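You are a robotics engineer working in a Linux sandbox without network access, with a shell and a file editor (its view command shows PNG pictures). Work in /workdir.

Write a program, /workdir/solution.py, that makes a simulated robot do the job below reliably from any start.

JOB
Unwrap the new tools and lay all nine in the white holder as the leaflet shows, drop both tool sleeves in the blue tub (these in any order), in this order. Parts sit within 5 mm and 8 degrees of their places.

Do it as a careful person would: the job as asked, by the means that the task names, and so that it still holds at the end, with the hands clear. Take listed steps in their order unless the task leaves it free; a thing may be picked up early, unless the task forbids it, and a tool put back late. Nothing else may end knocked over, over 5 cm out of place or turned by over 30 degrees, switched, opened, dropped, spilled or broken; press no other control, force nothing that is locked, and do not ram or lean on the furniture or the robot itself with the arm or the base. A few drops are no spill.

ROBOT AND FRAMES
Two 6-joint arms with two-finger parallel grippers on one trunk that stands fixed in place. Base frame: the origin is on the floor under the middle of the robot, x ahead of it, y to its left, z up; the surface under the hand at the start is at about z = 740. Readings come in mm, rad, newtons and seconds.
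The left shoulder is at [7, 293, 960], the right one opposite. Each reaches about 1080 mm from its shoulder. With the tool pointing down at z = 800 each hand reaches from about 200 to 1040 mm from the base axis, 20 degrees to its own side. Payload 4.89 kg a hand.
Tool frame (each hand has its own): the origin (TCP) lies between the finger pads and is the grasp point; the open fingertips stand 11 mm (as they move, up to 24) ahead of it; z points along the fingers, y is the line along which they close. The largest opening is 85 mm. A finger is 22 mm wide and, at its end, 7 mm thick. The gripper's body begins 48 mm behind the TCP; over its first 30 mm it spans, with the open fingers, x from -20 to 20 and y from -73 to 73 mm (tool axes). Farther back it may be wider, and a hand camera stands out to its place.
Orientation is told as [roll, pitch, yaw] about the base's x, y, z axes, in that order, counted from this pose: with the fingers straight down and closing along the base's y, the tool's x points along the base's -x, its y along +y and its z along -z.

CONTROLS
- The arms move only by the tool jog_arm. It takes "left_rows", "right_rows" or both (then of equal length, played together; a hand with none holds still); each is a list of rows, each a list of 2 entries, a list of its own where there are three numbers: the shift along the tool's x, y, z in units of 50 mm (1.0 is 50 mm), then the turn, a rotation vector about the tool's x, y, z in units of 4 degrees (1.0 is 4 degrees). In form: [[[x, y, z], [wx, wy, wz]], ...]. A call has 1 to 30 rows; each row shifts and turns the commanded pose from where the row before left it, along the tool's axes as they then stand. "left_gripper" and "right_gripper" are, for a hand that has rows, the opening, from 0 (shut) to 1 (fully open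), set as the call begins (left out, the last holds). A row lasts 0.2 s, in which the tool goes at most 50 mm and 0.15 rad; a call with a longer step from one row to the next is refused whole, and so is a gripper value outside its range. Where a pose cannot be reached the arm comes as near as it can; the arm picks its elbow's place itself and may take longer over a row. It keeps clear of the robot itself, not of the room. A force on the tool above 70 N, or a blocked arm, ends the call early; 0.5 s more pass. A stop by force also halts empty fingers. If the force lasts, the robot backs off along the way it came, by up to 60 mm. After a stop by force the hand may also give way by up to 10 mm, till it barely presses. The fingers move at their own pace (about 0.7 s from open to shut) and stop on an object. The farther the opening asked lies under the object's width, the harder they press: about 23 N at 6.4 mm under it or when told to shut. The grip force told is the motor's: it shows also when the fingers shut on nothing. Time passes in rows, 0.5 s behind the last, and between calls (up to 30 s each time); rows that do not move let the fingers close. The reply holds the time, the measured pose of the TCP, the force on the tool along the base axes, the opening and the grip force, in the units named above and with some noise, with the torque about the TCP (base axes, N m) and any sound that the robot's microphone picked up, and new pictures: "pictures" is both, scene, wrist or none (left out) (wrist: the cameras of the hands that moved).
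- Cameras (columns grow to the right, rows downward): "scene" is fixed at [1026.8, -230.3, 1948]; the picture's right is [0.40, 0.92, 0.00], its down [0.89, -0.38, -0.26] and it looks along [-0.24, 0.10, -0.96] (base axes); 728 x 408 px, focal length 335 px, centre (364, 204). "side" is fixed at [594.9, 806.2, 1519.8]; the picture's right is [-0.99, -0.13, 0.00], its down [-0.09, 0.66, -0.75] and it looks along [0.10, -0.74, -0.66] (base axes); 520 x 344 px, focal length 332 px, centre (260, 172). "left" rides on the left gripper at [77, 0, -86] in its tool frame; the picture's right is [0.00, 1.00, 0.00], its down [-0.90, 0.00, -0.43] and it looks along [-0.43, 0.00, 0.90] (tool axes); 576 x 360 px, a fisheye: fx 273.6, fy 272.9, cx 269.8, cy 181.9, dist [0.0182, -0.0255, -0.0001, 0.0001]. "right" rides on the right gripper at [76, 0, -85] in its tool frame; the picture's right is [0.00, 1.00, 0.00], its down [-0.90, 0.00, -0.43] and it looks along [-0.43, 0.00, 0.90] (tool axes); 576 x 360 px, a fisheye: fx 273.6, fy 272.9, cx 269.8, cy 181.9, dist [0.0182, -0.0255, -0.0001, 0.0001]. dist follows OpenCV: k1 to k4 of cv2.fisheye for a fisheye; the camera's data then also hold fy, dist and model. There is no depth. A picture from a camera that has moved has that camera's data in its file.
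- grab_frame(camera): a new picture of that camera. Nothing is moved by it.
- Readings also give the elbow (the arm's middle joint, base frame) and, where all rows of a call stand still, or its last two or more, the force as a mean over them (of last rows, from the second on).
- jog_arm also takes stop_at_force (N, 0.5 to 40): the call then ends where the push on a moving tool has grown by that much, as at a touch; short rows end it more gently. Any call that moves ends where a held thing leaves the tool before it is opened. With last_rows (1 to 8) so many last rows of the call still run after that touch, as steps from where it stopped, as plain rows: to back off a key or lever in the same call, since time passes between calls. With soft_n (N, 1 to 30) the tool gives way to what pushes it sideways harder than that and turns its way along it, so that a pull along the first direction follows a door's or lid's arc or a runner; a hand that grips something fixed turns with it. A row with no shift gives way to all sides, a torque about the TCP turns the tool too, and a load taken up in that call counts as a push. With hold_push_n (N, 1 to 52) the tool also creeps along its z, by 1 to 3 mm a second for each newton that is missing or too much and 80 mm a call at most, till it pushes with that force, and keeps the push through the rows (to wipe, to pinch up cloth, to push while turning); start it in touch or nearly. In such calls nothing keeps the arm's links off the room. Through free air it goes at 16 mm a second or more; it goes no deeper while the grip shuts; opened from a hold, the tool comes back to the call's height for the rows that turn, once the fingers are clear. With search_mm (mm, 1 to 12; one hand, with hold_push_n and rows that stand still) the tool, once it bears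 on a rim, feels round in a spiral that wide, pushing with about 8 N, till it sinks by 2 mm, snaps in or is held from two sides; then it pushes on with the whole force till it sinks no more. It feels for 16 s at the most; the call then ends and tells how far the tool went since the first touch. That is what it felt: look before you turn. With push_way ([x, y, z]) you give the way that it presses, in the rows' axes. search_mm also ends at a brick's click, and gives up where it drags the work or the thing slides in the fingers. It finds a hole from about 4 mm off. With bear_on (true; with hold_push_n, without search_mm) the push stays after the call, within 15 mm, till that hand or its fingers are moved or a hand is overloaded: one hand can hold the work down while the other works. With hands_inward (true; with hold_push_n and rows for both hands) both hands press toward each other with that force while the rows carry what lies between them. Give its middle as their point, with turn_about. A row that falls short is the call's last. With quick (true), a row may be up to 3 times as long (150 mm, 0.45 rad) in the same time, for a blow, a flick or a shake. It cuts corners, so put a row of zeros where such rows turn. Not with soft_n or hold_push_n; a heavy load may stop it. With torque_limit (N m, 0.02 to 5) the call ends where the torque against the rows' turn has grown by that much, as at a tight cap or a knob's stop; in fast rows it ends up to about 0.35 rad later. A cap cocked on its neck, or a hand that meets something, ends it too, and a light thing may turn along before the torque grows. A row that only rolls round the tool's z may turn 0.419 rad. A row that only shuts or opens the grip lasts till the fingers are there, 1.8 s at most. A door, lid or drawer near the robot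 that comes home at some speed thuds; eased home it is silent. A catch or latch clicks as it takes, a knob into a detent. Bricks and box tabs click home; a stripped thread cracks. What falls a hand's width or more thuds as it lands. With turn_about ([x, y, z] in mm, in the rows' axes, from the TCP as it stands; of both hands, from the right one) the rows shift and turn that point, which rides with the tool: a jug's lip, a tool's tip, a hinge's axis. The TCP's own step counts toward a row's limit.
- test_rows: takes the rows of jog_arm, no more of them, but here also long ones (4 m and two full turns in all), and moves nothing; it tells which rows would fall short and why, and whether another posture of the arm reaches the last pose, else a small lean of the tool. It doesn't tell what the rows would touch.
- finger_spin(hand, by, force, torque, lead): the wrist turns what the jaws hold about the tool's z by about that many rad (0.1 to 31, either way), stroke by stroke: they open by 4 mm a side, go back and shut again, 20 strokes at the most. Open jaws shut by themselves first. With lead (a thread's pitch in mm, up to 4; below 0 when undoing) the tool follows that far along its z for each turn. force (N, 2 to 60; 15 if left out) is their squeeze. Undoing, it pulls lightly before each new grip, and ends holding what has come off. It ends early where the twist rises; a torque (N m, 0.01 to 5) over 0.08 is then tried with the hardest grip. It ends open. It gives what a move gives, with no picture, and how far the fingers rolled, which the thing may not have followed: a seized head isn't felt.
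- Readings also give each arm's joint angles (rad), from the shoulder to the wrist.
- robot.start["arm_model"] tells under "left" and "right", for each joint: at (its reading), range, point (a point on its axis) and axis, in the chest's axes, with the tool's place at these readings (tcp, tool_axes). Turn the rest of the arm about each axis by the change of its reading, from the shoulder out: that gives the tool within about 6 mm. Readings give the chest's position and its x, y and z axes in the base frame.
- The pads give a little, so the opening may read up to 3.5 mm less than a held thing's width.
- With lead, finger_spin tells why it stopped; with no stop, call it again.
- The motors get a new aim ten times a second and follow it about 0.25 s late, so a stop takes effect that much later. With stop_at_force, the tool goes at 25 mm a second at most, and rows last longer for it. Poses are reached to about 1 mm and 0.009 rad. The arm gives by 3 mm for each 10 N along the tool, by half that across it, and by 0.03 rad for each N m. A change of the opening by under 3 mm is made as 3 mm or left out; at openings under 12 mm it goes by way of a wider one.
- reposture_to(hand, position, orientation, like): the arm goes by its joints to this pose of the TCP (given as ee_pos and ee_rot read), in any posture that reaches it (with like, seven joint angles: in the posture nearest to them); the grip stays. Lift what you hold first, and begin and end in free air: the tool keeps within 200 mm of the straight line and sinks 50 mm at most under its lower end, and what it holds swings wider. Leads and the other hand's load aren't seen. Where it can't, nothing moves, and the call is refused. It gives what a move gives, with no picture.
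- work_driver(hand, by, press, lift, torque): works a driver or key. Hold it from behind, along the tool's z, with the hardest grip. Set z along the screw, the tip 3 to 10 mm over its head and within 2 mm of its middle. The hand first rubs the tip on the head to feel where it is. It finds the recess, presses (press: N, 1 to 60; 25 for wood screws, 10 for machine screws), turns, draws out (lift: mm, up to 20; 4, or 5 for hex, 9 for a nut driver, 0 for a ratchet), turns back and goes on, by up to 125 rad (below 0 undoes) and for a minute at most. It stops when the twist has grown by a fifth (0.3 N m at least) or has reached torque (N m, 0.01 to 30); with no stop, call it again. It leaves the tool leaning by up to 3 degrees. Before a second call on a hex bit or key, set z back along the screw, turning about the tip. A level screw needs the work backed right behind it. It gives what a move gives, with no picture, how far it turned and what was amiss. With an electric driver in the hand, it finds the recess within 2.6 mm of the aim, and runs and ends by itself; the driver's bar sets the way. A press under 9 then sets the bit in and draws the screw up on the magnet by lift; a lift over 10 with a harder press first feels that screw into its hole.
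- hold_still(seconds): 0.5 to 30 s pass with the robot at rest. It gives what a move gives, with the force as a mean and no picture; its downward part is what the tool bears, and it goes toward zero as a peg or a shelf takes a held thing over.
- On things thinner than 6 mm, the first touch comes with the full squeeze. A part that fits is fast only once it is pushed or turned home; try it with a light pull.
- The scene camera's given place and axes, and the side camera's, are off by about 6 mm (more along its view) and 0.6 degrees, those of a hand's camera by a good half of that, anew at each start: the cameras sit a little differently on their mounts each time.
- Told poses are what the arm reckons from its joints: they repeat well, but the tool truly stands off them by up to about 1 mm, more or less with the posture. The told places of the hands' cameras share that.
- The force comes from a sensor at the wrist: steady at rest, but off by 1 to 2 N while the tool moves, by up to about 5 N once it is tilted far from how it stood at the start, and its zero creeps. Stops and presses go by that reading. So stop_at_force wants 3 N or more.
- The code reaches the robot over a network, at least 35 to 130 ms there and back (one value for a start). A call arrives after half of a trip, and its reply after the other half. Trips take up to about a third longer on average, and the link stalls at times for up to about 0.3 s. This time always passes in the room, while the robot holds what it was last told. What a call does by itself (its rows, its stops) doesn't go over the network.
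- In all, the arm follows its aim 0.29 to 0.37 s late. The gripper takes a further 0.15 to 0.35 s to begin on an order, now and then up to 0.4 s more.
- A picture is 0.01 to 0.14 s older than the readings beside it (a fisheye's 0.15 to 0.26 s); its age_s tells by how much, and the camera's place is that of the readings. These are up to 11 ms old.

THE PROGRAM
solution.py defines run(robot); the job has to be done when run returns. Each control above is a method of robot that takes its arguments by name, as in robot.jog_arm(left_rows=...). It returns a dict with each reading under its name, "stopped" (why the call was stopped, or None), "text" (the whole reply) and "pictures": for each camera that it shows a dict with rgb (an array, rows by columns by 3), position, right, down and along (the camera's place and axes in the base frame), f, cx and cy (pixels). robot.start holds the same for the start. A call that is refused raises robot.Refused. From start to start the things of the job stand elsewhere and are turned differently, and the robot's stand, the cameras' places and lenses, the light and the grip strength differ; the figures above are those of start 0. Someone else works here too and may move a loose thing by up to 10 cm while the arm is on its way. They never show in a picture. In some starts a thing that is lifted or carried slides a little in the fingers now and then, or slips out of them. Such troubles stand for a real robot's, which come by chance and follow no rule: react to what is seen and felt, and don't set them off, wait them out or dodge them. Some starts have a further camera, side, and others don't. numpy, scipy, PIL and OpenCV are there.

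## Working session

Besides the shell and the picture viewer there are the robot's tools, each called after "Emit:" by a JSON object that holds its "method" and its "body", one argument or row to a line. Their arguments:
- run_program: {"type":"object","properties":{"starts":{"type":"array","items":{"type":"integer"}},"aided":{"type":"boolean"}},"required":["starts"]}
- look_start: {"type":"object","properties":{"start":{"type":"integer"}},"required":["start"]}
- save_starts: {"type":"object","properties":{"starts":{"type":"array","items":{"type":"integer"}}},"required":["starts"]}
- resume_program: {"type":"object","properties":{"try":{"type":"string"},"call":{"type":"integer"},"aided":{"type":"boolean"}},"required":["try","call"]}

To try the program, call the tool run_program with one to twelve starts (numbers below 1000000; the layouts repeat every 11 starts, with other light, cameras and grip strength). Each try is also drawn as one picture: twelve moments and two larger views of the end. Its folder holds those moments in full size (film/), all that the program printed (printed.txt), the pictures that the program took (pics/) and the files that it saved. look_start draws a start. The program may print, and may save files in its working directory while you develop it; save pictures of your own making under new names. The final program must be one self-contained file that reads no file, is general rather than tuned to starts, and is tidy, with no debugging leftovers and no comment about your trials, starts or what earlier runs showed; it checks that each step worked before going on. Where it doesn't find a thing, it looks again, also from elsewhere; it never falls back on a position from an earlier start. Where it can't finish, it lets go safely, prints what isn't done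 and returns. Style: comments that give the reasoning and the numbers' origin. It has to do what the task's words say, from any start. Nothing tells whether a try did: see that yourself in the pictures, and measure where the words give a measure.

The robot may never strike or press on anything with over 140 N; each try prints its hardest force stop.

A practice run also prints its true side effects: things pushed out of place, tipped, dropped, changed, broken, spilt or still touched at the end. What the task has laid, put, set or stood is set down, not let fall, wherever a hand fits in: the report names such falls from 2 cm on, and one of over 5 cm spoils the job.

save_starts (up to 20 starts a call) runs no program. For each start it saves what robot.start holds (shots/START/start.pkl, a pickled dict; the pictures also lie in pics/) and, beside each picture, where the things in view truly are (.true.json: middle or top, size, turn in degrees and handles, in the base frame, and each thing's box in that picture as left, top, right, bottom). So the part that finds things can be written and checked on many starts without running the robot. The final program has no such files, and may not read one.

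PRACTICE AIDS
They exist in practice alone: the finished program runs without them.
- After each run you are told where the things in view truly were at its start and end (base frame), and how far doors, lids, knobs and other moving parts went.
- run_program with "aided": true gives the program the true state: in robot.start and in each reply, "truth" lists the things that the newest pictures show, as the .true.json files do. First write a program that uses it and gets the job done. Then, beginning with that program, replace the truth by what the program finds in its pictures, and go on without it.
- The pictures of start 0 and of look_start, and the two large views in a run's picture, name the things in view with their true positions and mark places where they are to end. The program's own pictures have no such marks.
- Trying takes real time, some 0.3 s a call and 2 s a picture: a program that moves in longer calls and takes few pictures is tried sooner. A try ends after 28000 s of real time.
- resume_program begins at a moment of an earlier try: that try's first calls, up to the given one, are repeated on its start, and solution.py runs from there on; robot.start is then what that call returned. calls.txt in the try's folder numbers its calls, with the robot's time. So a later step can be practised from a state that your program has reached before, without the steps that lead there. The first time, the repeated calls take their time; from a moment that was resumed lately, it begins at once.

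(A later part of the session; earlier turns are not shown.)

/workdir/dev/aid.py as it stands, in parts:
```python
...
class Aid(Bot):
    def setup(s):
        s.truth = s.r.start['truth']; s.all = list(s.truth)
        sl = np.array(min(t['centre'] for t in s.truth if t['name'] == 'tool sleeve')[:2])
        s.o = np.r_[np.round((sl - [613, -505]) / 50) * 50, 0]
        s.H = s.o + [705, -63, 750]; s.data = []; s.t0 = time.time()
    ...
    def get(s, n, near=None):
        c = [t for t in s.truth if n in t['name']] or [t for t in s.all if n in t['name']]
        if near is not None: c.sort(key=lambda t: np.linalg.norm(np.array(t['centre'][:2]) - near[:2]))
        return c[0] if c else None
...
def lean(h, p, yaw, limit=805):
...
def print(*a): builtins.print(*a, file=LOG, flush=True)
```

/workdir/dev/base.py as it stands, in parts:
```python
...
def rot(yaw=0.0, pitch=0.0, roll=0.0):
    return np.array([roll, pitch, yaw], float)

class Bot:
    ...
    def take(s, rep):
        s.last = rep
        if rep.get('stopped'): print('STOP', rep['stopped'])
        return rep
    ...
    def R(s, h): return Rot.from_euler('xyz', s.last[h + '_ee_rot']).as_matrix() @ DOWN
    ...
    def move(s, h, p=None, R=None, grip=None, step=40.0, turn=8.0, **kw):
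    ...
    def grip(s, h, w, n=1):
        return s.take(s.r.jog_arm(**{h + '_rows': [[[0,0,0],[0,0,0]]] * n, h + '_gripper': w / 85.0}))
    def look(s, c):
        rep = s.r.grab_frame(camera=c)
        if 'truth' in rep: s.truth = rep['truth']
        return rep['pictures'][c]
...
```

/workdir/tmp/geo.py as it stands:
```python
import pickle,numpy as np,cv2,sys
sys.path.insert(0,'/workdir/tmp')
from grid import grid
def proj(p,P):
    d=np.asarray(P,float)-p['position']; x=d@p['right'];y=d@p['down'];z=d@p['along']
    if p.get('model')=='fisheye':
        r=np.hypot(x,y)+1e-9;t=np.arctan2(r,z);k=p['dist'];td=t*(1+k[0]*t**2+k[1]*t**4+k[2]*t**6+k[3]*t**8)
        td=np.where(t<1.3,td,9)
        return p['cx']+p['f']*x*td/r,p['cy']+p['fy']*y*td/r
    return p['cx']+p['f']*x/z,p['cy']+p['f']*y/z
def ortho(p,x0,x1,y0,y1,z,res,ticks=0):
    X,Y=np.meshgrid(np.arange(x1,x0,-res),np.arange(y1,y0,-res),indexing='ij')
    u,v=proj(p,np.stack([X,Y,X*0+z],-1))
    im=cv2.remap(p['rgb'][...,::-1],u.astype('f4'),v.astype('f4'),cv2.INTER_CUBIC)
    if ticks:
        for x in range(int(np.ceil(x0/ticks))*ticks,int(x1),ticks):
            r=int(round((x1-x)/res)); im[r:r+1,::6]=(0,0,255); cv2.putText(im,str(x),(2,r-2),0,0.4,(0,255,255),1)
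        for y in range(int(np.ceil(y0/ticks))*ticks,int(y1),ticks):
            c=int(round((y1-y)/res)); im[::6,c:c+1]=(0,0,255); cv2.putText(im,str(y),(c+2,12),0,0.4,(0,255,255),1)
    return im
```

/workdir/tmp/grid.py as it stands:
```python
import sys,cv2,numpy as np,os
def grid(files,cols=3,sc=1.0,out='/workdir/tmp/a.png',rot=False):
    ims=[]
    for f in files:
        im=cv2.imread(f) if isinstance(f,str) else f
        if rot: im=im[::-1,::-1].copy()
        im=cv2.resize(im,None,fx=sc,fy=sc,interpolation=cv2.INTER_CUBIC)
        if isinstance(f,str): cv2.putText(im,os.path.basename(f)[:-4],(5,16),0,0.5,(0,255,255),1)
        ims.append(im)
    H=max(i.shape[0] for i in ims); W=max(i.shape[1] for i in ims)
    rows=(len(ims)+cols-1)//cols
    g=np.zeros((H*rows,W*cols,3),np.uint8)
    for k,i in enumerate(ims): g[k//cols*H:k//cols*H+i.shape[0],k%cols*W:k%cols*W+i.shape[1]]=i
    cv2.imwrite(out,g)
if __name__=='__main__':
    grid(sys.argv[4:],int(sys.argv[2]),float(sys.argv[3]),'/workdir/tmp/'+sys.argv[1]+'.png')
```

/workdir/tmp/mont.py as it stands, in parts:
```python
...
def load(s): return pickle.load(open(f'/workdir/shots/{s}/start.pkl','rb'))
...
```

```bash
cd /workdir; cut -c1-190 runs/008_start0/log.txt | grep -v STOP | head -48; grep -h "^\[" runs/008_start0/log.txt | tail -5; echo; for s in 1 3 6 7 9; do echo $s; grep -h "pinch\|side table" runs/008_start$s/log.txt | grep -v "^\["| sed 's/ r \[.*M / /' ; tail -1 runs/008_start$s/log.txt; done
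```

```text
[down] sim 10 real 8
pinch right t 11.1 p [613.1, -616.5, 765.6] r [0.0, 0.0, 1.571] F [0.0, 0.3, 0.8] M [-0.03, 0.0, 0.01] w 1.6 g 23.2
[pinch] sim 11 real 34
       gravy ladle [612.0, -484.0, 746.0] 90.0 13  
       cream basting brush [709.0, -440.0, 746.0] 89.0 0  
       tool sleeve [614.0, -508.0, 749.0] None None [[574, -392, 744], [613, -626, 748], [613, -626, 747], [653, -392, 742]] 773.0
       tool sleeve [713.0, -474.0, 746.0] None None [[684, -388, 740], [711, -566, 742], [715, -566, 742], [743, -388, 740]] 757.0
       gravy ladle [615.0, -481.0, 746.0] 92.0 13  
       cream basting brush [709.0, -440.0, 746.0] 89.0 0  
[up] sim 13 real 89
       gravy ladle [615.0, -481.0, 746.0] 91.0 13  
       cream basting brush [709.0, -440.0, 746.0] 89.0 0  
       gravy ladle [615.0, -481.0, 746.0] 91.0 13  
       cream basting brush [709.0, -440.0, 746.0] 89.0 0  
[back] sim 18 real 187
side table right t 20.7 p [613.0, -879.2, 765.3] r [0.002, 0.0, 1.571] F [0.0, 0.1, 2.1] M [0.02, -0.05, 0.02] w 1.6 g 22.6
       gravy ladle [615.0, -481.0, 746.0] 91.0 13  
       cream basting brush [709.0, -440.0, 746.0] 89.0 0  
       tool sleeve [626.0, -787.0, 755.0] None None [[618, -887, 744], [621, -888, 747], [681, -696, 782], [621, -675, 767]] 813.0
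       tool sleeve [713.0, -474.0, 746.0] None None [[684, -388, 740], [711, -566, 742], [715, -566, 742], [743, -388, 740]] 757.0
[parked] sim 24 real 235
[down] sim 28 real 239
pinch right t 29.9 p [713.2, -560.4, 765.7] r [0.002, -0.002, 1.571] F [-0.3, 0.3, 0.7] M [-0.04, -0.05, 0.01] w 1.6 g 22.4
[pinch] sim 30 real 248
       gravy ladle [615.0, -481.0, 746.0] 91.0 13  
       cream basting brush [710.0, -442.0, 746.0] 89.0 0  
       tool sleeve [626.0, -787.0, 755.0] None None [[618, -887, 744], [621, -888, 747], [681, -696, 782], [621, -675, 767]] 813.0
       tool sleeve [713.0, -476.0, 746.0] None None [[684, -390, 740], [713, -565, 745], [713, -565, 745], [743, -391, 740]] 761.0
       gravy ladle [615.0, -481.0, 746.0] 91.0 13  
       cream basting brush [709.0, -442.0, 749.0] 89.0 3  
[up] sim 32 real 266
       gravy ladle [615.0, -481.0, 746.0] 91.0 13  
       cream basting brush [709.0, -442.0, 746.0] 89.0 0  
       gravy ladle [615.0, -481.0, 746.0] 91.0 13  
       cream basting brush [709.0, -442.0, 746.0] 89.0 0  
[back] sim 36 real 291
side table right t 38.5 p [713.7, -763.6, 764.8] r [0.002, -0.004, 1.571] F [0.4, 0.0, 1.6] M [0.03, 0.05, 0.03] w 1.6 g 23.0
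       gravy ladle [615.0, -481.0, 746.0] 91.0 13  
       cream basting brush [709.0, -442.0, 746.0] 89.0 0  
       tool sleeve [626.0, -787.0, 755.0] None None [[618, -887, 744], [621, -888, 747], [681, -696, 782], [621, -675, 767]] 813.0
       tool sleeve [709.0, -690.0, 751.0] None None [[677, -614, 772], [713, -769, 744], [714, -769, 744], [727, -605, 751]] 778.0
[parked] sim 42 real 309
[away] sim 45 real 312
[still] sim 48 real 313
[still] sim 50 real 315
[still] sim 53 real 316
       gravy ladle [615.0, -481.0, 746.0] 91.0 13  
       cream basting brush [709.0, -442.0, 746.0] 89.0 0  
[views] sim 63 real 325
[ladle] sim 86 real 346
[cream] sim 112 real 368
[dropped] sim 141 real 777
[dropped] sim 166 real 884

1
pinch right t 9.6 p [562.0, -465.7, 765.8] [0.0, 0.01, 0.0] w 1.6 g 21.2
side table right t 18.9 p [563.4, -729.2, 764.7] [0.02, -0.01, 0.01] w 1.6 g 21.5
pinch right t 27.5 p [663.1, -409.9, 765.3] [-0.03, -0.04, 0.01] w 1.6 g 22.5
side table right t 35.6 p [663.6, -613.0, 764.2] [0.01, 0.03, 0.0] w 1.6 g 21.9
pinch mid right t 121.5 p [579.6, -641.4, 765.9] [-0.05, 0.0, 0.0] w 1.6 g 21.5
pinch mid right t 148.8 p [668.3, -538.8, 765.6] [-0.01, -0.05, 0.0] w 1.9 g 4.7
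[dropped] sim 162 real 514
3
pinch right t 11.4 p [662.9, -416.1, 766.3] [0.0, -0.08, -0.01] w 1.2 g 42.9
side table right t 20.9 p [663.1, -679.2, 765.4] [-0.05, -0.07, 0.01] w 1.2 g 42.7
pinch mid right t 113.4 p [691.6, -584.6, 765.0] [-0.03, -0.09, 0.01] w 2.0 g 9.8
pinch mid right t 138.4 p [762.8, -274.6, 766.1] [0.07, -0.09, -0.01] w 1.5 g 43.2
[dropped] sim 150 real 557
6
pinch right t 11.6 p [663.2, -616.1, 765.5] [0.07, -0.01, 0.03] w 1.5 g 25.3
side table right t 21.0 p [662.7, -878.5, 764.3] [0.11, 0.07, 0.02] w 1.5 g 25.4
pinch right t 30.4 p [764.3, -568.0, 764.7] [0.12, 0.07, 0.0] w 1.5 g 25.4
side table right t 39.1 p [764.1, -770.4, 764.0] [0.06, 0.05, 0.01] w 1.5 g 25.8
pinch mid right t 126.7 p [649.8, -783.4, 765.6] [0.04, 0.1, 0.02] w 1.5 g 26.4
pinch mid right t 153.2 p [767.5, -693.8, 765.1] [0.08, 0.05, 0.04] w 1.5 g 24.9
[dropped] sim 166 real 535
7
pinch right t 9.7 p [663.1, -415.8, 765.5] [0.04, 0.02, 0.0] w 1.4 g 41.8
side table right t 19.3 p [663.5, -679.0, 765.0] [0.05, 0.04, 0.0] w 1.4 g 41.8
pinch right t 28.3 p [758.8, -360.0, 765.3] [0.01, -0.04, 0.03] w 1.4 g 42.3
side table right t 36.5 p [759.0, -562.7, 765.7] [0.0, -0.04, 0.0] w 0.7 g 39.7
pinch mid right t 120.6 p [659.4, -580.7, 765.5] [-0.02, -0.01, 0.02] w 1.4 g 41.9
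pinch mid right t 146.8 p [727.0, -495.5, 765.8] [-0.08, 0.05, 0.0] w 1.4 g 42.1
[dropped] sim 160 real 888
9
pinch right t 10.9 p [563.4, -566.0, 765.8] [0.02, -0.06, 0.0] w 1.6 g 40.3
side table right t 20.2 p [563.1, -829.2, 765.5] [-0.03, 0.01, 0.0] w 1.6 g 39.2
pinch right t 29.5 p [663.6, -511.6, 766.0] [-0.03, -0.04, 0.02] w 1.6 g 39.6
side table right t 37.7 p [664.6, -714.5, 765.0] [0.04, -0.04, 0.01] w 1.6 g 40.3
pinch mid right t 103.5 p [559.3, -736.9, 765.2] [-0.06, -0.01, 0.0] w 1.6 g 39.8
pinch mid right t 129.1 p [625.6, -644.6, 776.6] [0.03, -0.05, 0.0] w 1.6 g 39.9
[dropped] sim 142 real 981
```

View /workdir/runs/008_start9/film.png

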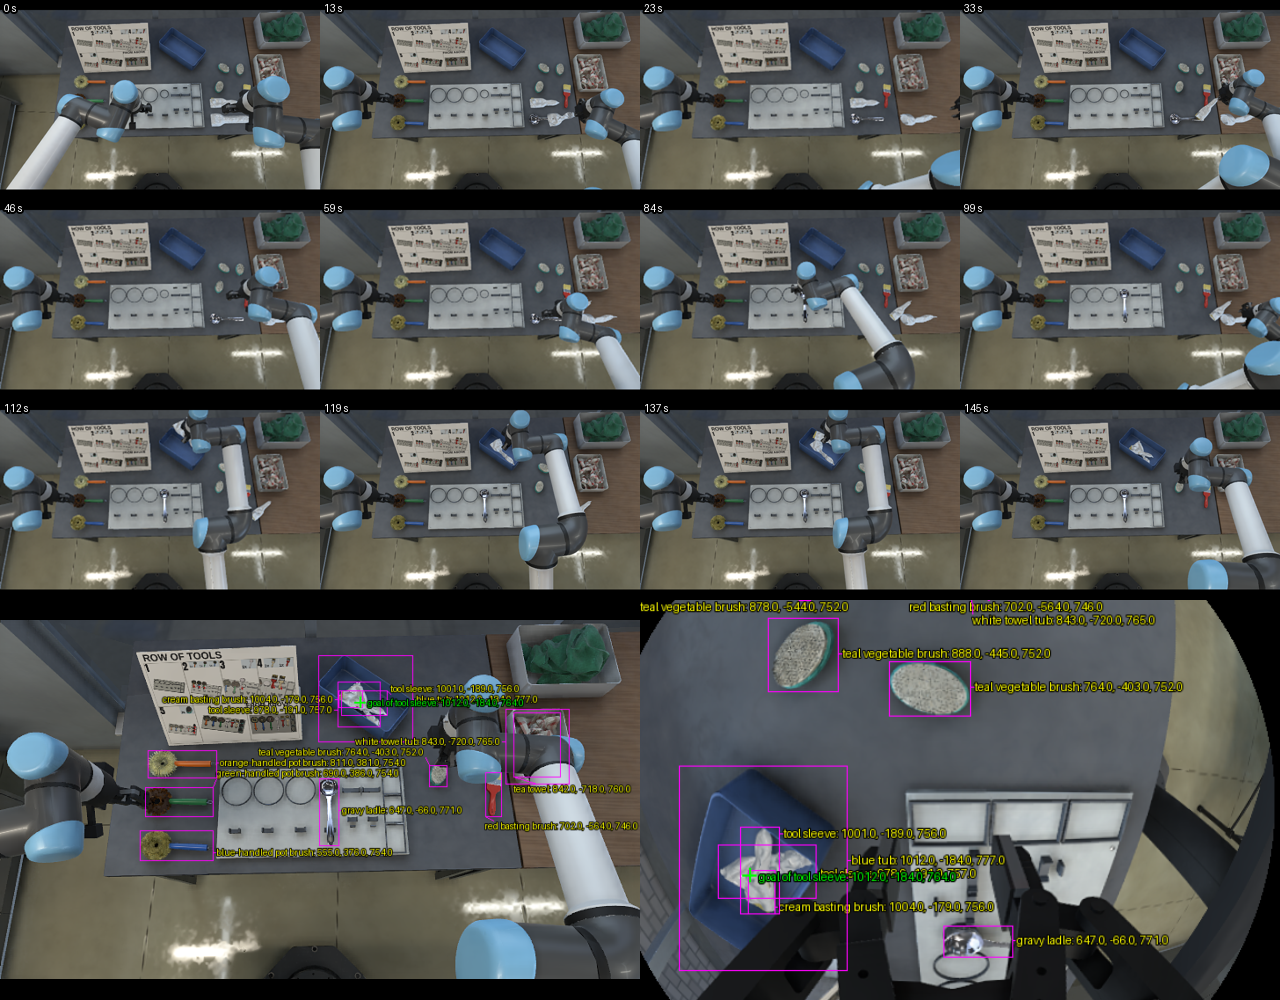

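```bash
cd /workdir
grep -v STOP runs/008_start9/log.txt | sed -n '/^\[parked\]/,/^\[away\]/p' | cut -c1-170| grep -v "ladle\|^\[" ; cd tmp; python3 - <<'E'
from geo import *
D=pickle.load(open('../runs/008_start9/data.pkl','rb'))
print([(i,d['tag']) for i,d in enumerate(D)])
o=D[0]['o']
ims=[ortho(D[0]['pic'],670+o[0],800+o[0],-650+o[1],-370+o[1],750,0.45)[:,:]]
ims+=[D[i]['pic']['rgb'][::-1,::-1,::-1].copy() for i in (5,7,8,9,-4)]
grid(ims,3,1)
E
```

```text
pinch right t 29.5 p [663.6, -511.6, 766.0] r [0.0, 0.0, 1.573] F [-0.2, 0.2, 1.0] M [-0.03, -0.04, 0.02] w 1.6 g 39.6
       cream basting brush [721.0, -471.0, 748.0] 84.0 7  
       tool sleeve [609.0, -787.0, 755.0] None None [[570, -684, 785], [618, -889, 748], [622, -890, 749], [634, -677, 762]] 806.0
       tool sleeve [720.0, -479.0, 747.0] None None [[714, -566, 743], [714, -566, 743], [738, -390, 742], [701, -393, 744]] 766.0
       cream basting brush [667.0, -482.0, 807.0] 136.0 33  
       cream basting brush [667.0, -589.0, 789.0] 136.0 33  
       cream basting brush [673.0, -686.0, 760.0] 123.0 15  
side table right t 37.7 p [664.6, -714.5, 765.0] r [-0.002, 0.0, 1.572] F [0.0, -0.1, 1.8] M [0.04, -0.04, 0.01] w 1.6 g 40.3
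       cream basting brush [669.0, -690.0, 746.0] 127.0 0  
       tool sleeve [609.0, -787.0, 756.0] None None [[570, -683, 785], [617, -889, 750], [621, -890, 751], [634, -677, 761]] 805.0
       tool sleeve [674.0, -694.0, 746.0] None None [[601, -645, 742], [720, -764, 740], [721, -764, 741], [631, -618, 740]] 763.0
[(0, 'sleeves'), (1, 'tip'), (2, 'pinch'), (3, 'up'), (4, 'parked'), (5, 'tip'), (6, 'pinch'), (7, 'up'), (8, 'parked'), (9, 'unwrapped'), (10, 'ladle'), (11, 'ladle'), (12, 'ladle'), (13, 'ladle'), (14, 'over ladle'), (15, 'near ladle'), (16, 'gripped ladle'), (17, 'lifted ladle'), (18, 'above ladle'), (19, 'released ladle'), (20, 'placed ladle'), (21, 'cream'), (22, 'ladle in'), (23, 'ladle in'), (24, 'lying'), (25, 'hanging'), (26, 'over tub'), (27, 'in tub'), (28, 'dropped'), (29, 'lying'), (30, 'hanging'), (31, 'over tub'), (32, 'in tub'), (33, 'dropped')]
```

View /workdir/tmp/a.png

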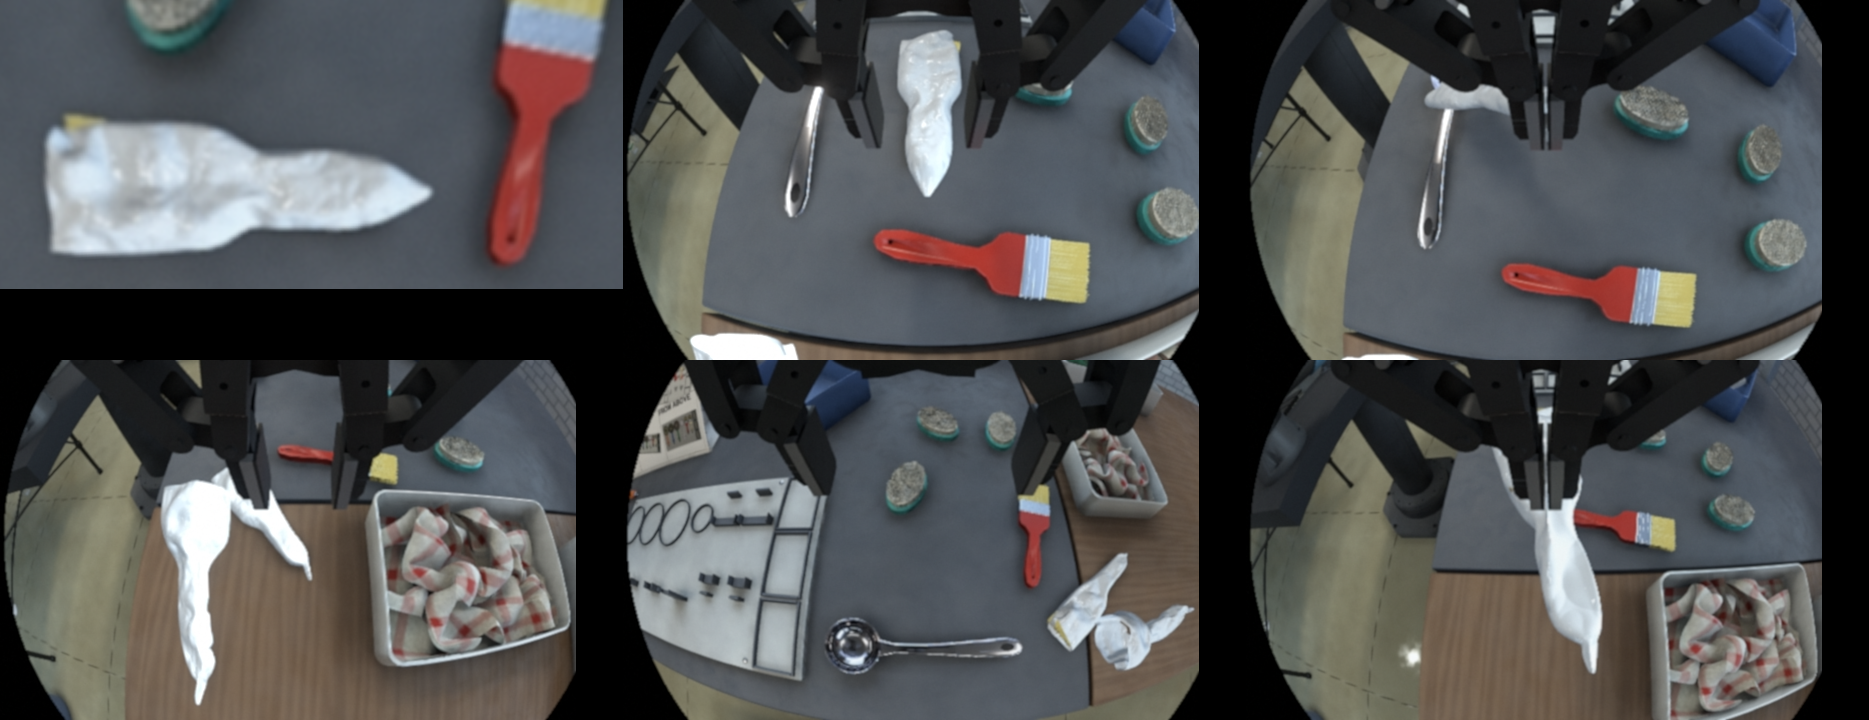

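Emit:
{"method": "save_starts", "body": {
  "starts": [20,31,42,53,64,75]
}}

```text
shots/20: start.pkl, pics/000_scene.true.json, pics/000_right.true.json, pics/000_left.true.json, pics/000_side.true.json
shots/31: start.pkl, pics/000_scene.true.json, pics/000_right.true.json, pics/000_left.true.json, pics/000_side.true.json
shots/42: start.pkl, pics/000_scene.true.json, pics/000_right.true.json, pics/000_left.true.json, pics/000_side.true.json
shots/53: start.pkl, pics/000_scene.true.json, pics/000_right.true.json, pics/000_left.true.json, pics/000_side.true.json
shots/64: start.pkl, pics/000_scene.true.json, pics/000_right.true.json, pics/000_left.true.json, pics/000_side.true.json
shots/75: start.pkl, pics/000_scene.true.json, pics/000_right.true.json, pics/000_left.true.json, pics/000_side.true.json
```

```bash
cd /workdir/tmp; python3 - <<'E'
from geo import *
import json,glob
ims=[]
for s in (9,20,31,42,53,64,75):
    d=pickle.load(open(f'../shots/{s}/start.pkl','rb'))
    T={(t['name'],t['centre'][0]):t for f in glob.glob(f'../shots/{s}/pics/*.true.json') for t in json.load(open(f))['things']}
    print(s,d['pictures']['scene']['f'],list(d['pictures']),[(t['centre'],t.get('yaw'),t.get('top_z')) for k,t in T.items() if ('sleeve' in k[0] and k[1]>600) or 'cream' in k[0]])
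    ims.append(ortho(d['pictures']['right'],620,710,-530,-320,750,0.5))
grid(ims,4,1)
E
```

```text
9 453.2 ['scene', 'right', 'left', 'side'] [([667.0, -422.0, 746.0], 84.0, None), ([665.0, -427.0, 746.0], None, 763.0)]
20 402.6 ['scene', 'right', 'left', 'side'] [([667.0, -422.0, 746.0], 84.0, None), ([665.0, -427.0, 746.0], None, 763.0)]
31 299.8 ['scene', 'right', 'left', 'side'] [([667.0, -423.0, 746.0], 84.0, None), ([665.0, -427.0, 746.0], None, 763.0)]
42 414.6 ['scene', 'right', 'left', 'side'] [([667.0, -423.0, 746.0], 84.0, None), ([665.0, -427.0, 746.0], None, 763.0)]
53 462.0 ['scene', 'right', 'left', 'side'] [([667.0, -422.0, 746.0], 84.0, None), ([665.0, -427.0, 746.0], None, 763.0)]
64 302.7 ['scene', 'right', 'left', 'side'] [([667.0, -423.0, 746.0], 84.0, None), ([665.0, -427.0, 746.0], None, 763.0)]
75 302.0 ['scene', 'right', 'left', 'side'] [([667.0, -422.0, 746.0], 84.0, None), ([665.0, -427.0, 746.0], None, 763.0)]
```

View /workdir/tmp/a.png

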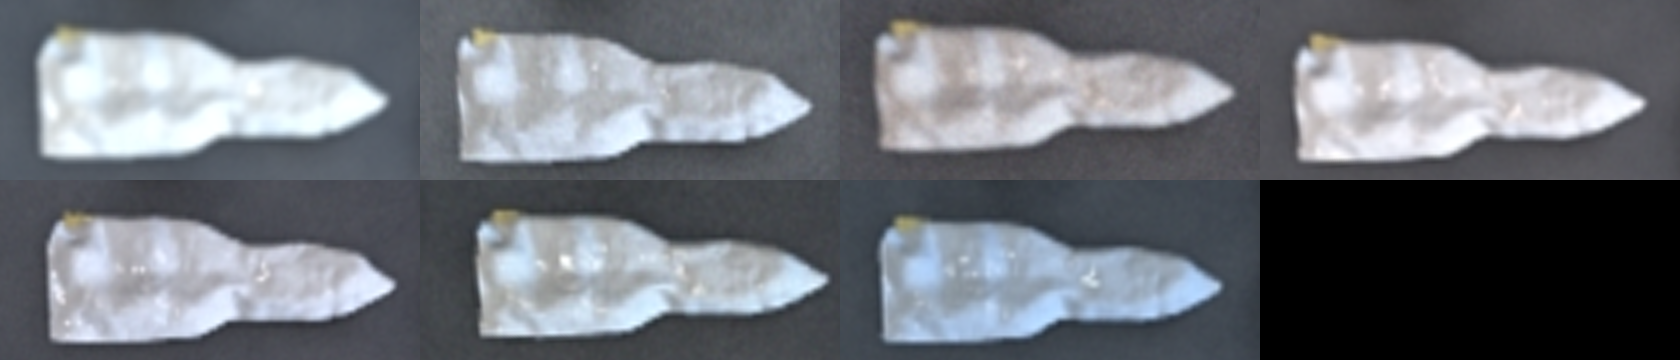

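```bash
cd /workdir; cat > dev/e6.py <<'E'
def run(robot):
    b = Aid(robot); b.setup(); h = 'right'
    V = {453: 0, 402: 1, 299: 2, 414: 3, 462: 4, 302: 5}[int(robot.start['pictures']['scene']['f'])]
    def show(tag):
        b.look('left'); T = b.truth; b.look('scene'); T = T + b.truth
        c = [t for t in T if 'cream' in t['name']]; s = [t for t in T if t['name'] == 'tool sleeve' and t['centre'][0] > 590]
        d = c and s and np.linalg.norm(np.array(c[0]['centre']) - s[0]['centre']).round()
        print(tag, c and (c[0]['centre'], c[0]['yaw'], c[0]['tilt']), 'apart', d, b.last['right_width'], b.last['right_ft_force'])
    def shake(d, n, quick=True):
        v = (b.R(h).T @ np.array(d, float) / 50).tolist(); m = [-a for a in v]; z = [0, 0, 0]
        b.take(robot.jog_arm(right_rows=[[v, z], [m, z]] * n, quick=quick))
    b.move('left', (690, -170, 860), rot(-90, -35))
    p = np.array([664, -511, 765.5])
    b.move(h, p + [0, 0, 70], rot(90), grip=40); show('start')
    if V in (0, 1):
        b.move(h, p, rot(90), step=20); b.grip(h, 0)
        b.move(h, p + [20, 20, 100], rot(90, 25), step=20); show('up')
        b.move(h, p + [30, 60, 185], rot(90, 70), step=20); show('hang')
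        for i in range(3):
            shake([0, 0, [40, 90][V]], 5); show('shake')
    if V == 2:
        b.move(h, p, rot(90), step=20); b.grip(h, 0)
        b.move(h, p + [0, 10, 60], rot(90, 20), step=20); show('up')
        for i in range(3):
            shake([0, -80, 30], 4); show('jerk')
    if V == 3:
        for i in range(6):
            q = p + [0, 5 * i, 0]
            b.move(h, q, rot(90), step=20); b.grip(h, 0); show('pinch'); b.grip(h, 30)
    if V == 4:
        b.move(h, p, rot(90), step=20); b.grip(h, 0)
        b.move(h, p + [20, 20, 100], rot(90, 25), step=20); show('up')
        b.move(h, p + [30, 60, 185], rot(90, 70), step=20); show('hang')
        for i in range(2):
            shake([40, 0, 0], 5); show('side')
        for i in range(2):
            shake([0, 0, -25], 5, False); show('tap')
    if V == 5:
        q = np.array([667, -338, 765.5])
        b.move(h, q + [0, 0, 70], rot(90), grip=75); b.move(h, q, rot(90), step=20); b.grip(h, 0); show('mouth pinch'); b.grip(h, 75); show('open')
        b.move(h, q + [0, 0, 70], rot(90)); b.move(h, p + [0, 0, 70], rot(90), grip=40); b.move(h, p, rot(90), step=20); b.grip(h, 0)
        b.move(h, p + [0, 20, 110], rot(90, 30), step=20); show('up')
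    builtins.print('variant', V)
E
cat dev/base.py dev/aid.py dev/e6.py > solution.py
```

```text
(no output)
```

Emit:
{"method": "run_program", "body": {
  "starts": [9,20,31,42,53,64],
  "aided": true
}}

```text
start 9: the program ran to its end; ended at 24 s after 21 calls; force stops 0; side effects: row sleeve is still touched; picture: runs/010_start9/film.png
truly, at the start (base frame, mm): blue-handled pot brush middle [555.0, 376.0, 754.0], turned 86.0 degrees; green-handled pot brush middle [690.0, 386.0, 754.0], turned 89.0 degrees; orange-handled pot brush middle [811.0, 381.0, 754.0], turned 90.0 degrees; gravy ladle middle [563.0, -442.0, 746.0], turned 90.0 degrees; cream basting brush middle [667.0, -422.0, 746.0], turned 84.0 degrees; red basting brush middle [702.0, -564.0, 746.0], turned -11.0 degrees; teal vegetable brush middle [764.0, -403.0, 752.0], turned 160.0 degrees; teal vegetable brush middle [888.0, -445.0, 752.0], turned -134.0 degrees; teal vegetable brush middle [878.0, -544.0, 752.0], turned 171.0 degrees; tool sleeve middle [563.0, -455.0, 746.0]; blue tub middle [1012.0, -184.0, 777.0], turned 51.0 degrees; tool sleeve middle [665.0, -427.0, 746.0]
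truly, at the end (base frame, mm): blue-handled pot brush middle [555.0, 376.0, 754.0], turned 86.0 degrees; green-handled pot brush middle [690.0, 386.0, 754.0], turned 89.0 degrees; orange-handled pot brush middle [811.0, 381.0, 754.0], turned 90.0 degrees; gravy ladle middle [563.0, -442.0, 746.0], turned 90.0 degrees; cream basting brush middle [685.0, -445.0, 857.0], turned 113.0 degrees; red basting brush middle [702.0, -564.0, 746.0], turned -11.0 degrees; teal vegetable brush middle [764.0, -403.0, 752.0], turned 160.0 degrees; teal vegetable brush middle [888.0, -445.0, 752.0], turned -134.0 degrees; teal vegetable brush middle [878.0, -544.0, 752.0], turned 171.0 degrees; tool sleeve middle [563.0, -455.0, 746.0]; blue tub middle [1012.0, -184.0, 777.0], turned 51.0 degrees; tool sleeve middle [687.0, -448.0, 864.0]; tea towel middle [842.0, -718.0, 760.0], its own corners [[954.0, -793.0, 769.0], [954.0, -644.0, 745.0], [741.0, -644.0, 745.0], [732.0, -789.0, 764.0]], 25% lying open; white towel tub middle [843.0, -720.0, 765.0], turned -90.0 degrees
variant 0

start 20: the program ran to its end; ended at 23 s after 21 calls; force stops 0; side effects: row sleeve is still touched; picture: runs/010_start20/film.png
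truly, at the start (base frame, mm): blue-handled pot brush middle [555.0, 376.0, 754.0], turned 86.0 degrees; green-handled pot brush middle [690.0, 386.0, 754.0], turned 89.0 degrees; orange-handled pot brush middle [811.0, 381.0, 754.0], turned 90.0 degrees; gravy ladle middle [563.0, -442.0, 746.0], turned 90.0 degrees; cream basting brush middle [667.0, -422.0, 746.0], turned 84.0 degrees; red basting brush middle [702.0, -564.0, 746.0], turned -11.0 degrees; teal vegetable brush middle [764.0, -403.0, 752.0], turned 160.0 degrees; teal vegetable brush middle [888.0, -445.0, 752.0], turned -134.0 degrees; teal vegetable brush middle [878.0, -544.0, 752.0], turned 171.0 degrees; tool sleeve middle [563.0, -455.0, 746.0]; blue tub middle [1012.0, -184.0, 777.0], turned 51.0 degrees; tool sleeve middle [665.0, -427.0, 746.0]
truly, at the end (base frame, mm): blue-handled pot brush middle [555.0, 376.0, 754.0], turned 86.0 degrees; green-handled pot brush middle [690.0, 386.0, 754.0], turned 89.0 degrees; orange-handled pot brush middle [811.0, 381.0, 754.0], turned 90.0 degrees; gravy ladle middle [563.0, -442.0, 746.0], turned 90.0 degrees; cream basting brush middle [686.0, -451.0, 857.0], turned 118.0 degrees; red basting brush middle [702.0, -564.0, 746.0], turned -11.0 degrees; teal vegetable brush middle [764.0, -403.0, 752.0], turned 160.0 degrees; teal vegetable brush middle [888.0, -445.0, 752.0], turned -134.0 degrees; teal vegetable brush middle [878.0, -544.0, 752.0], turned 171.0 degrees; tool sleeve middle [563.0, -455.0, 746.0]; blue tub middle [1012.0, -184.0, 777.0], turned 51.0 degrees; tool sleeve middle [687.0, -453.0, 864.0]; tea towel middle [842.0, -718.0, 760.0], its own corners [[954.0, -793.0, 769.0], [954.0, -644.0, 745.0], [741.0, -644.0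, 745.0], [732.0, -789.0, 764.0]], 25% lying open; white towel tub middle [843.0, -720.0, 765.0], turned -90.0 degrees
variant 1

start 31: the program ran to its end; ended at 19 s after 18 calls; force stops 0; side effects: row sleeve is still touched; picture: runs/010_start31/film.png
truly, at the start (base frame, mm): blue-handled pot brush middle [555.0, 376.0, 754.0], turned 86.0 degrees; green-handled pot brush middle [690.0, 386.0, 754.0], turned 89.0 degrees; orange-handled pot brush middle [812.0, 381.0, 754.0], turned 90.0 degrees; gravy ladle middle [563.0, -443.0, 746.0], turned 90.0 degrees; cream basting brush middle [667.0, -423.0, 746.0], turned 84.0 degrees; red basting brush middle [702.0, -564.0, 746.0], turned -11.0 degrees; teal vegetable brush middle [763.0, -403.0, 752.0], turned 160.0 degrees; teal vegetable brush middle [888.0, -445.0, 752.0], turned -134.0 degrees; teal vegetable brush middle [877.0, -545.0, 752.0], turned 171.0 degrees; tool sleeve middle [563.0, -455.0, 746.0]; blue tub middle [1012.0, -184.0, 777.0], turned 51.0 degrees; tool sleeve middle [665.0, -427.0, 746.0]; tea towel middle [841.0, -718.0, 760.0], its own corners [[954.0, -793.0, 769.0], [954.0, -644.0, 745.0], [740.0, -644.0, 745.0], [732.0, -789.0, 764.0]], 25% lying open; white towel tub middle [843.0, -720.0, 765.0], turned -90.0 degrees
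truly, at the end (base frame, mm): blue-handled pot brush middle [555.0, 376.0, 754.0], turned 86.0 degrees; green-handled pot brush middle [690.0, 386.0, 754.0], turned 89.0 degrees; orange-handled pot brush middle [812.0, 381.0, 754.0], turned 90.0 degrees; gravy ladle middle [539.0, -428.0, 746.0], turned 83.0 degrees; cream basting brush middle [611.0, -448.0, 777.0], turned 138.0 degrees; red basting brush middle [702.0, -564.0, 746.0], turned -11.0 degrees; teal vegetable brush middle [763.0, -403.0, 752.0], turned 160.0 degrees; teal vegetable brush middle [888.0, -445.0, 752.0], turned -134.0 degrees; teal vegetable brush middle [877.0, -545.0, 752.0], turned 171.0 degrees; tool sleeve middle [537.0, -437.0, 748.0]; blue tub middle [1012.0, -184.0, 777.0], turned 51.0 degrees; tool sleeve middle [616.0, -452.0, 778.0]; tea towel middle [841.0, -718.0, 760.0], its own corners [[954.0, -793.0, 769.0], [954.0, -644.0, 745.0], [740.0, -644.0, 745.0], [732.0, -789.0, 764.0]], 25% lying open; white towel tub middle [843.0, -720.0, 765.0], turned -90.0 degrees
variant 2

start 42: the program ran to its end; ended at 33 s after 34 calls; force stops 0; side effects: none; picture: runs/010_start42/film.png
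truly, at the start (base frame, mm): blue-handled pot brush middle [555.0, 376.0, 754.0], turned 86.0 degrees; green-handled pot brush middle [690.0, 386.0, 754.0], turned 89.0 degrees; orange-handled pot brush middle [812.0, 381.0, 754.0], turned 90.0 degrees; gravy ladle middle [563.0, -443.0, 746.0], turned 90.0 degrees; cream basting brush middle [667.0, -423.0, 746.0], turned 84.0 degrees; red basting brush middle [702.0, -564.0, 746.0], turned -11.0 degrees; teal vegetable brush middle [763.0, -403.0, 752.0], turned 160.0 degrees; teal vegetable brush middle [888.0, -445.0, 752.0], turned -134.0 degrees; teal vegetable brush middle [877.0, -545.0, 752.0], turned 171.0 degrees; tool sleeve middle [563.0, -455.0, 746.0]; blue tub middle [1012.0, -184.0, 777.0], turned 51.0 degrees; tool sleeve middle [665.0, -427.0, 746.0]
truly, at the end (base frame, mm): blue-handled pot brush middle [555.0, 376.0, 754.0], turned 86.0 degrees; green-handled pot brush middle [690.0, 386.0, 754.0], turned 89.0 degrees; orange-handled pot brush middle [812.0, 381.0, 754.0], turned 90.0 degrees; gravy ladle middle [562.0, -443.0, 746.0], turned 91.0 degrees; cream basting brush middle [630.0, -406.0, 746.0], turned 117.0 degrees; red basting brush middle [702.0, -564.0, 746.0], turned -11.0 degrees; teal vegetable brush middle [763.0, -403.0, 752.0], turned 160.0 degrees; teal vegetable brush middle [888.0, -445.0, 752.0], turned -134.0 degrees; teal vegetable brush middle [877.0, -545.0, 752.0], turned 171.0 degrees; tool sleeve middle [562.0, -455.0, 747.0]; blue tub middle [1012.0, -184.0, 777.0], turned 51.0 degrees; tool sleeve middle [634.0, -411.0, 746.0]; tea towel middle [841.0, -718.0, 760.0], its own corners [[954.0, -793.0, 769.0], [954.0, -644.0, 745.0], [740.0, -644.0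, 745.0], [732.0, -789.0, 764.0]], 25% lying open; white towel tub middle [843.0, -720.0, 765.0], turned -90.0 degrees
variant 3

start 53: the program ran to its end; ended at 25 s after 24 calls; force stops 0; side effects: row sleeve is still touched; picture: runs/010_start53/film.png
truly, at the start (base frame, mm): blue-handled pot brush middle [555.0, 376.0, 754.0], turned 86.0 degrees; green-handled pot brush middle [690.0, 386.0, 754.0], turned 89.0 degrees; orange-handled pot brush middle [811.0, 381.0, 754.0], turned 90.0 degrees; gravy ladle middle [563.0, -442.0, 746.0], turned 90.0 degrees; cream basting brush middle [667.0, -422.0, 746.0], turned 84.0 degrees; red basting brush middle [702.0, -564.0, 746.0], turned -11.0 degrees; teal vegetable brush middle [764.0, -403.0, 752.0], turned 160.0 degrees; teal vegetable brush middle [888.0, -445.0, 752.0], turned -134.0 degrees; teal vegetable brush middle [878.0, -544.0, 752.0], turned 171.0 degrees; tool sleeve middle [563.0, -455.0, 746.0]; blue tub middle [1012.0, -184.0, 777.0], turned 51.0 degrees; tool sleeve middle [665.0, -427.0, 746.0]
truly, at the end (base frame, mm): blue-handled pot brush middle [555.0, 376.0, 754.0], turned 86.0 degrees; green-handled pot brush middle [690.0, 386.0, 754.0], turned 89.0 degrees; orange-handled pot brush middle [811.0, 381.0, 754.0], turned 90.0 degrees; gravy ladle middle [563.0, -442.0, 746.0], turned 90.0 degrees; cream basting brush middle [687.0, -455.0, 855.0], turned 121.0 degrees; red basting brush middle [702.0, -564.0, 746.0], turned -11.0 degrees; teal vegetable brush middle [764.0, -403.0, 752.0], turned 160.0 degrees; teal vegetable brush middle [888.0, -445.0, 752.0], turned -134.0 degrees; teal vegetable brush middle [878.0, -544.0, 752.0],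 turned 171.0 degrees; tool sleeve middle [563.0, -455.0, 746.0]; blue tub middle [1012.0, -184.0, 777.0], turned 51.0 degrees; tool sleeve middle [688.0, -456.0, 863.0]; tea towel middle [842.0, -718.0, 760.0], its own corners [[954.0, -793.0, 769.0], [954.0, -644.0, 745.0], [741.0, -644.0, 745.0], [732.0, -789.0, 764.0]], 25% lying open; white towel tub middle [843.0, -720.0, 765.0], turned -90.0 degrees
variant 4

start 64: the program ran to its end; ended at 22 s after 19 calls; force stops 0; side effects: row sleeve is still touched; picture: runs/010_start64/film.png
truly, at the start (base frame, mm): blue-handled pot brush middle [555.0, 376.0, 754.0], turned 86.0 degrees; green-handled pot brush middle [690.0, 386.0, 754.0], turned 89.0 degrees; orange-handled pot brush middle [812.0, 381.0, 754.0], turned 90.0 degrees; gravy ladle middle [563.0, -443.0, 746.0], turned 90.0 degrees; cream basting brush middle [667.0, -423.0, 746.0], turned 84.0 degrees; red basting brush middle [702.0, -564.0, 746.0], turned -11.0 degrees; teal vegetable brush middle [763.0, -403.0, 752.0], turned 160.0 degrees; teal vegetable brush middle [888.0, -445.0, 752.0], turned -134.0 degrees; teal vegetable brush middle [877.0, -545.0, 752.0], turned 171.0 degrees; tool sleeve middle [563.0, -455.0, 746.0]; blue tub middle [1012.0, -184.0, 777.0], turned 51.0 degrees; tool sleeve middle [665.0, -427.0, 746.0]
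truly, at the end (base frame, mm): blue-handled pot brush middle [555.0, 376.0, 754.0], turned 86.0 degrees; green-handled pot brush middle [690.0, 386.0, 754.0], turned 89.0 degrees; orange-handled pot brush middle [812.0, 381.0, 754.0], turned 90.0 degrees; gravy ladle middle [563.0, -443.0, 746.0], turned 90.0 degrees; cream basting brush middle [682.0, -437.0, 799.0], turned 69.0 degrees; red basting brush middle [702.0, -564.0, 746.0], turned -11.0 degrees; teal vegetable brush middle [764.0, -404.0, 752.0], turned 161.0 degrees; teal vegetable brush middle [888.0, -445.0, 752.0], turned -134.0 degrees; teal vegetable brush middle [877.0, -545.0, 752.0], turned 171.0 degrees; tool sleeve middle [563.0, -455.0, 746.0]; blue tub middle [1012.0, -184.0, 777.0], turned 51.0 degrees; tool sleeve middle [681.0, -442.0, 804.0]; tea towel middle [841.0, -718.0, 760.0], its own corners [[954.0, -793.0, 769.0], [954.0, -644.0, 745.0], [740.0, -644.0, 745.0], [732.0, -789.0, 764.0]], 25% lying open; white towel tub middle [843.0, -720.0, 765.0], turned -90.0 degrees
variant 5
```

```bash
cd /workdir; for s in 9 20 31 42 53 64; do echo "== $s"; cut -c1-150 runs/*_start$s/log.txt | tail -9 | grep -v "^ \|^\[\|right t"; done
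```

```text
== 9
start ([667.0, -422.0, 746.0], 84.0, 0) apart 5.0 40.5 [-0.1, 0.1, 0.7]
up ([673.0, -426.0, 797.0], 100.0, 40) apart 7.0 1.6 [-1.8, -0.1, -0.9]
hang ([685.0, -444.0, 857.0], 113.0, 77) apart 8.0 1.6 [-4.7, 0.0, -2.5]
shake [] apart [] 1.6 [-4.1, 0.5, -1.7]
shake [] apart [] 1.6 [-3.9, 0.4, -2.2]
shake ([685.0, -445.0, 857.0], 113.0, 77) apart 8.0 1.6 [-4.1, 0.4, -2.0]
== 20
start ([667.0, -422.0, 746.0], 84.0, 0) apart 5.0 40.0 [0.4, -0.3, -1.3]
up ([670.0, -431.0, 794.0], 102.0, 40) apart 7.0 1.4 [0.0, 0.5, -1.7]
hang ([684.0, -450.0, 857.0], 120.0, 80) apart 8.0 1.4 [-0.1, 2.1, -2.2]
shake ([685.0, -451.0, 857.0], 119.0, 80) apart 7.0 1.4 [0.5, 2.4, -2.0]
shake ([685.0, -451.0, 858.0], 118.0, 80) apart 7.0 1.4 [-0.3, 1.7, -1.5]
shake ([686.0, -451.0, 857.0], 118.0, 80) apart 7.0 1.4 [1.2, 1.9, -1.8]
== 31
start ([667.0, -423.0, 746.0], 84.0, 0) apart 4.0 40.3 [0.4, -0.4, -0.6]
up ([661.0, -424.0, 774.0], 92.0, 24) apart 8.0 1.6 [-1.1, 0.2, -1.7]
jerk ([621.0, -438.0, 776.0], 127.0, 28) apart 8.0 1.6 [-0.8, -0.5, -1.2]
jerk ([612.0, -447.0, 777.0], 137.0, 31) apart 8.0 1.6 [-1.1, -0.2, -0.9]
jerk ([611.0, -448.0, 777.0], 138.0, 32) apart 7.0 1.6 [-0.8, 0.5, -0.9]
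== 42
start ([667.0, -423.0, 746.0], 84.0, 0) apart 4.0 40.5 [0.0, 0.3, 0.4]
pinch ([672.0, -422.0, 749.0], 83.0, 10) apart 7.0 1.5 [0.6, -0.2, 0.3]
pinch ([672.0, -420.0, 748.0], 83.0, 6) apart 8.0 1.5 [0.2, 0.1, -0.4]
pinch ([672.0, -414.0, 748.0], 83.0, 8) apart 8.0 1.5 [0.2, 0.0, 0.4]
pinch ([646.0, -411.0, 748.0], 103.0, 5) apart 8.0 1.5 [0.2, -1.1, -0.2]
pinch ([630.0, -410.0, 747.0], 115.0, 4) apart 7.0 1.5 [0.1, -1.0, -0.6]
pinch ([629.0, -406.0, 748.0], 117.0, 6) apart 6.0 1.5 [0.1, -1.2, -0.9]
== 53
start ([667.0, -422.0, 746.0], 84.0, 0) apart 5.0 40.0 [0.2, 0.5, 0.1]
up ([668.0, -429.0, 793.0], 105.0, 41) apart 7.0 1.5 [0.2, -0.4, 0.0]
hang ([686.0, -452.0, 855.0], 125.0, 83) apart 8.0 1.5 [-0.6, -1.5, 0.1]
side ([684.0, -451.0, 856.0], 126.0, 82) apart 8.0 1.5 [-0.4, -1.3, 0.7]
side ([686.0, -455.0, 855.0], 128.0, 84) apart 7.0 1.5 [-0.6, -1.6, 0.5]
tap ([687.0, -455.0, 855.0], 120.0, 84) apart 8.0 1.5 [0.0, -1.2, 0.0]
tap ([687.0, -455.0, 856.0], 121.0, 84) apart 7.0 1.5 [-0.1, -1.8, 0.5]
== 64
start ([667.0, -423.0, 746.0], 84.0, 0) apart 4.0 40.3 [0.4, 0.1, 0.3]
mouth pinch ([674.0, -425.0, 746.0], 79.0, 0) apart 4.0 1.2 [0.2, -0.1, -0.3]
open ([674.0, -425.0, 746.0], 79.0, 0) apart 4.0 75.3 [0.1, 0.1, 0.0]
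up ([682.0, -437.0, 799.0], 69.0, 47) apart 7.0 1.6 [0.1, 1.3, -0.2]
```

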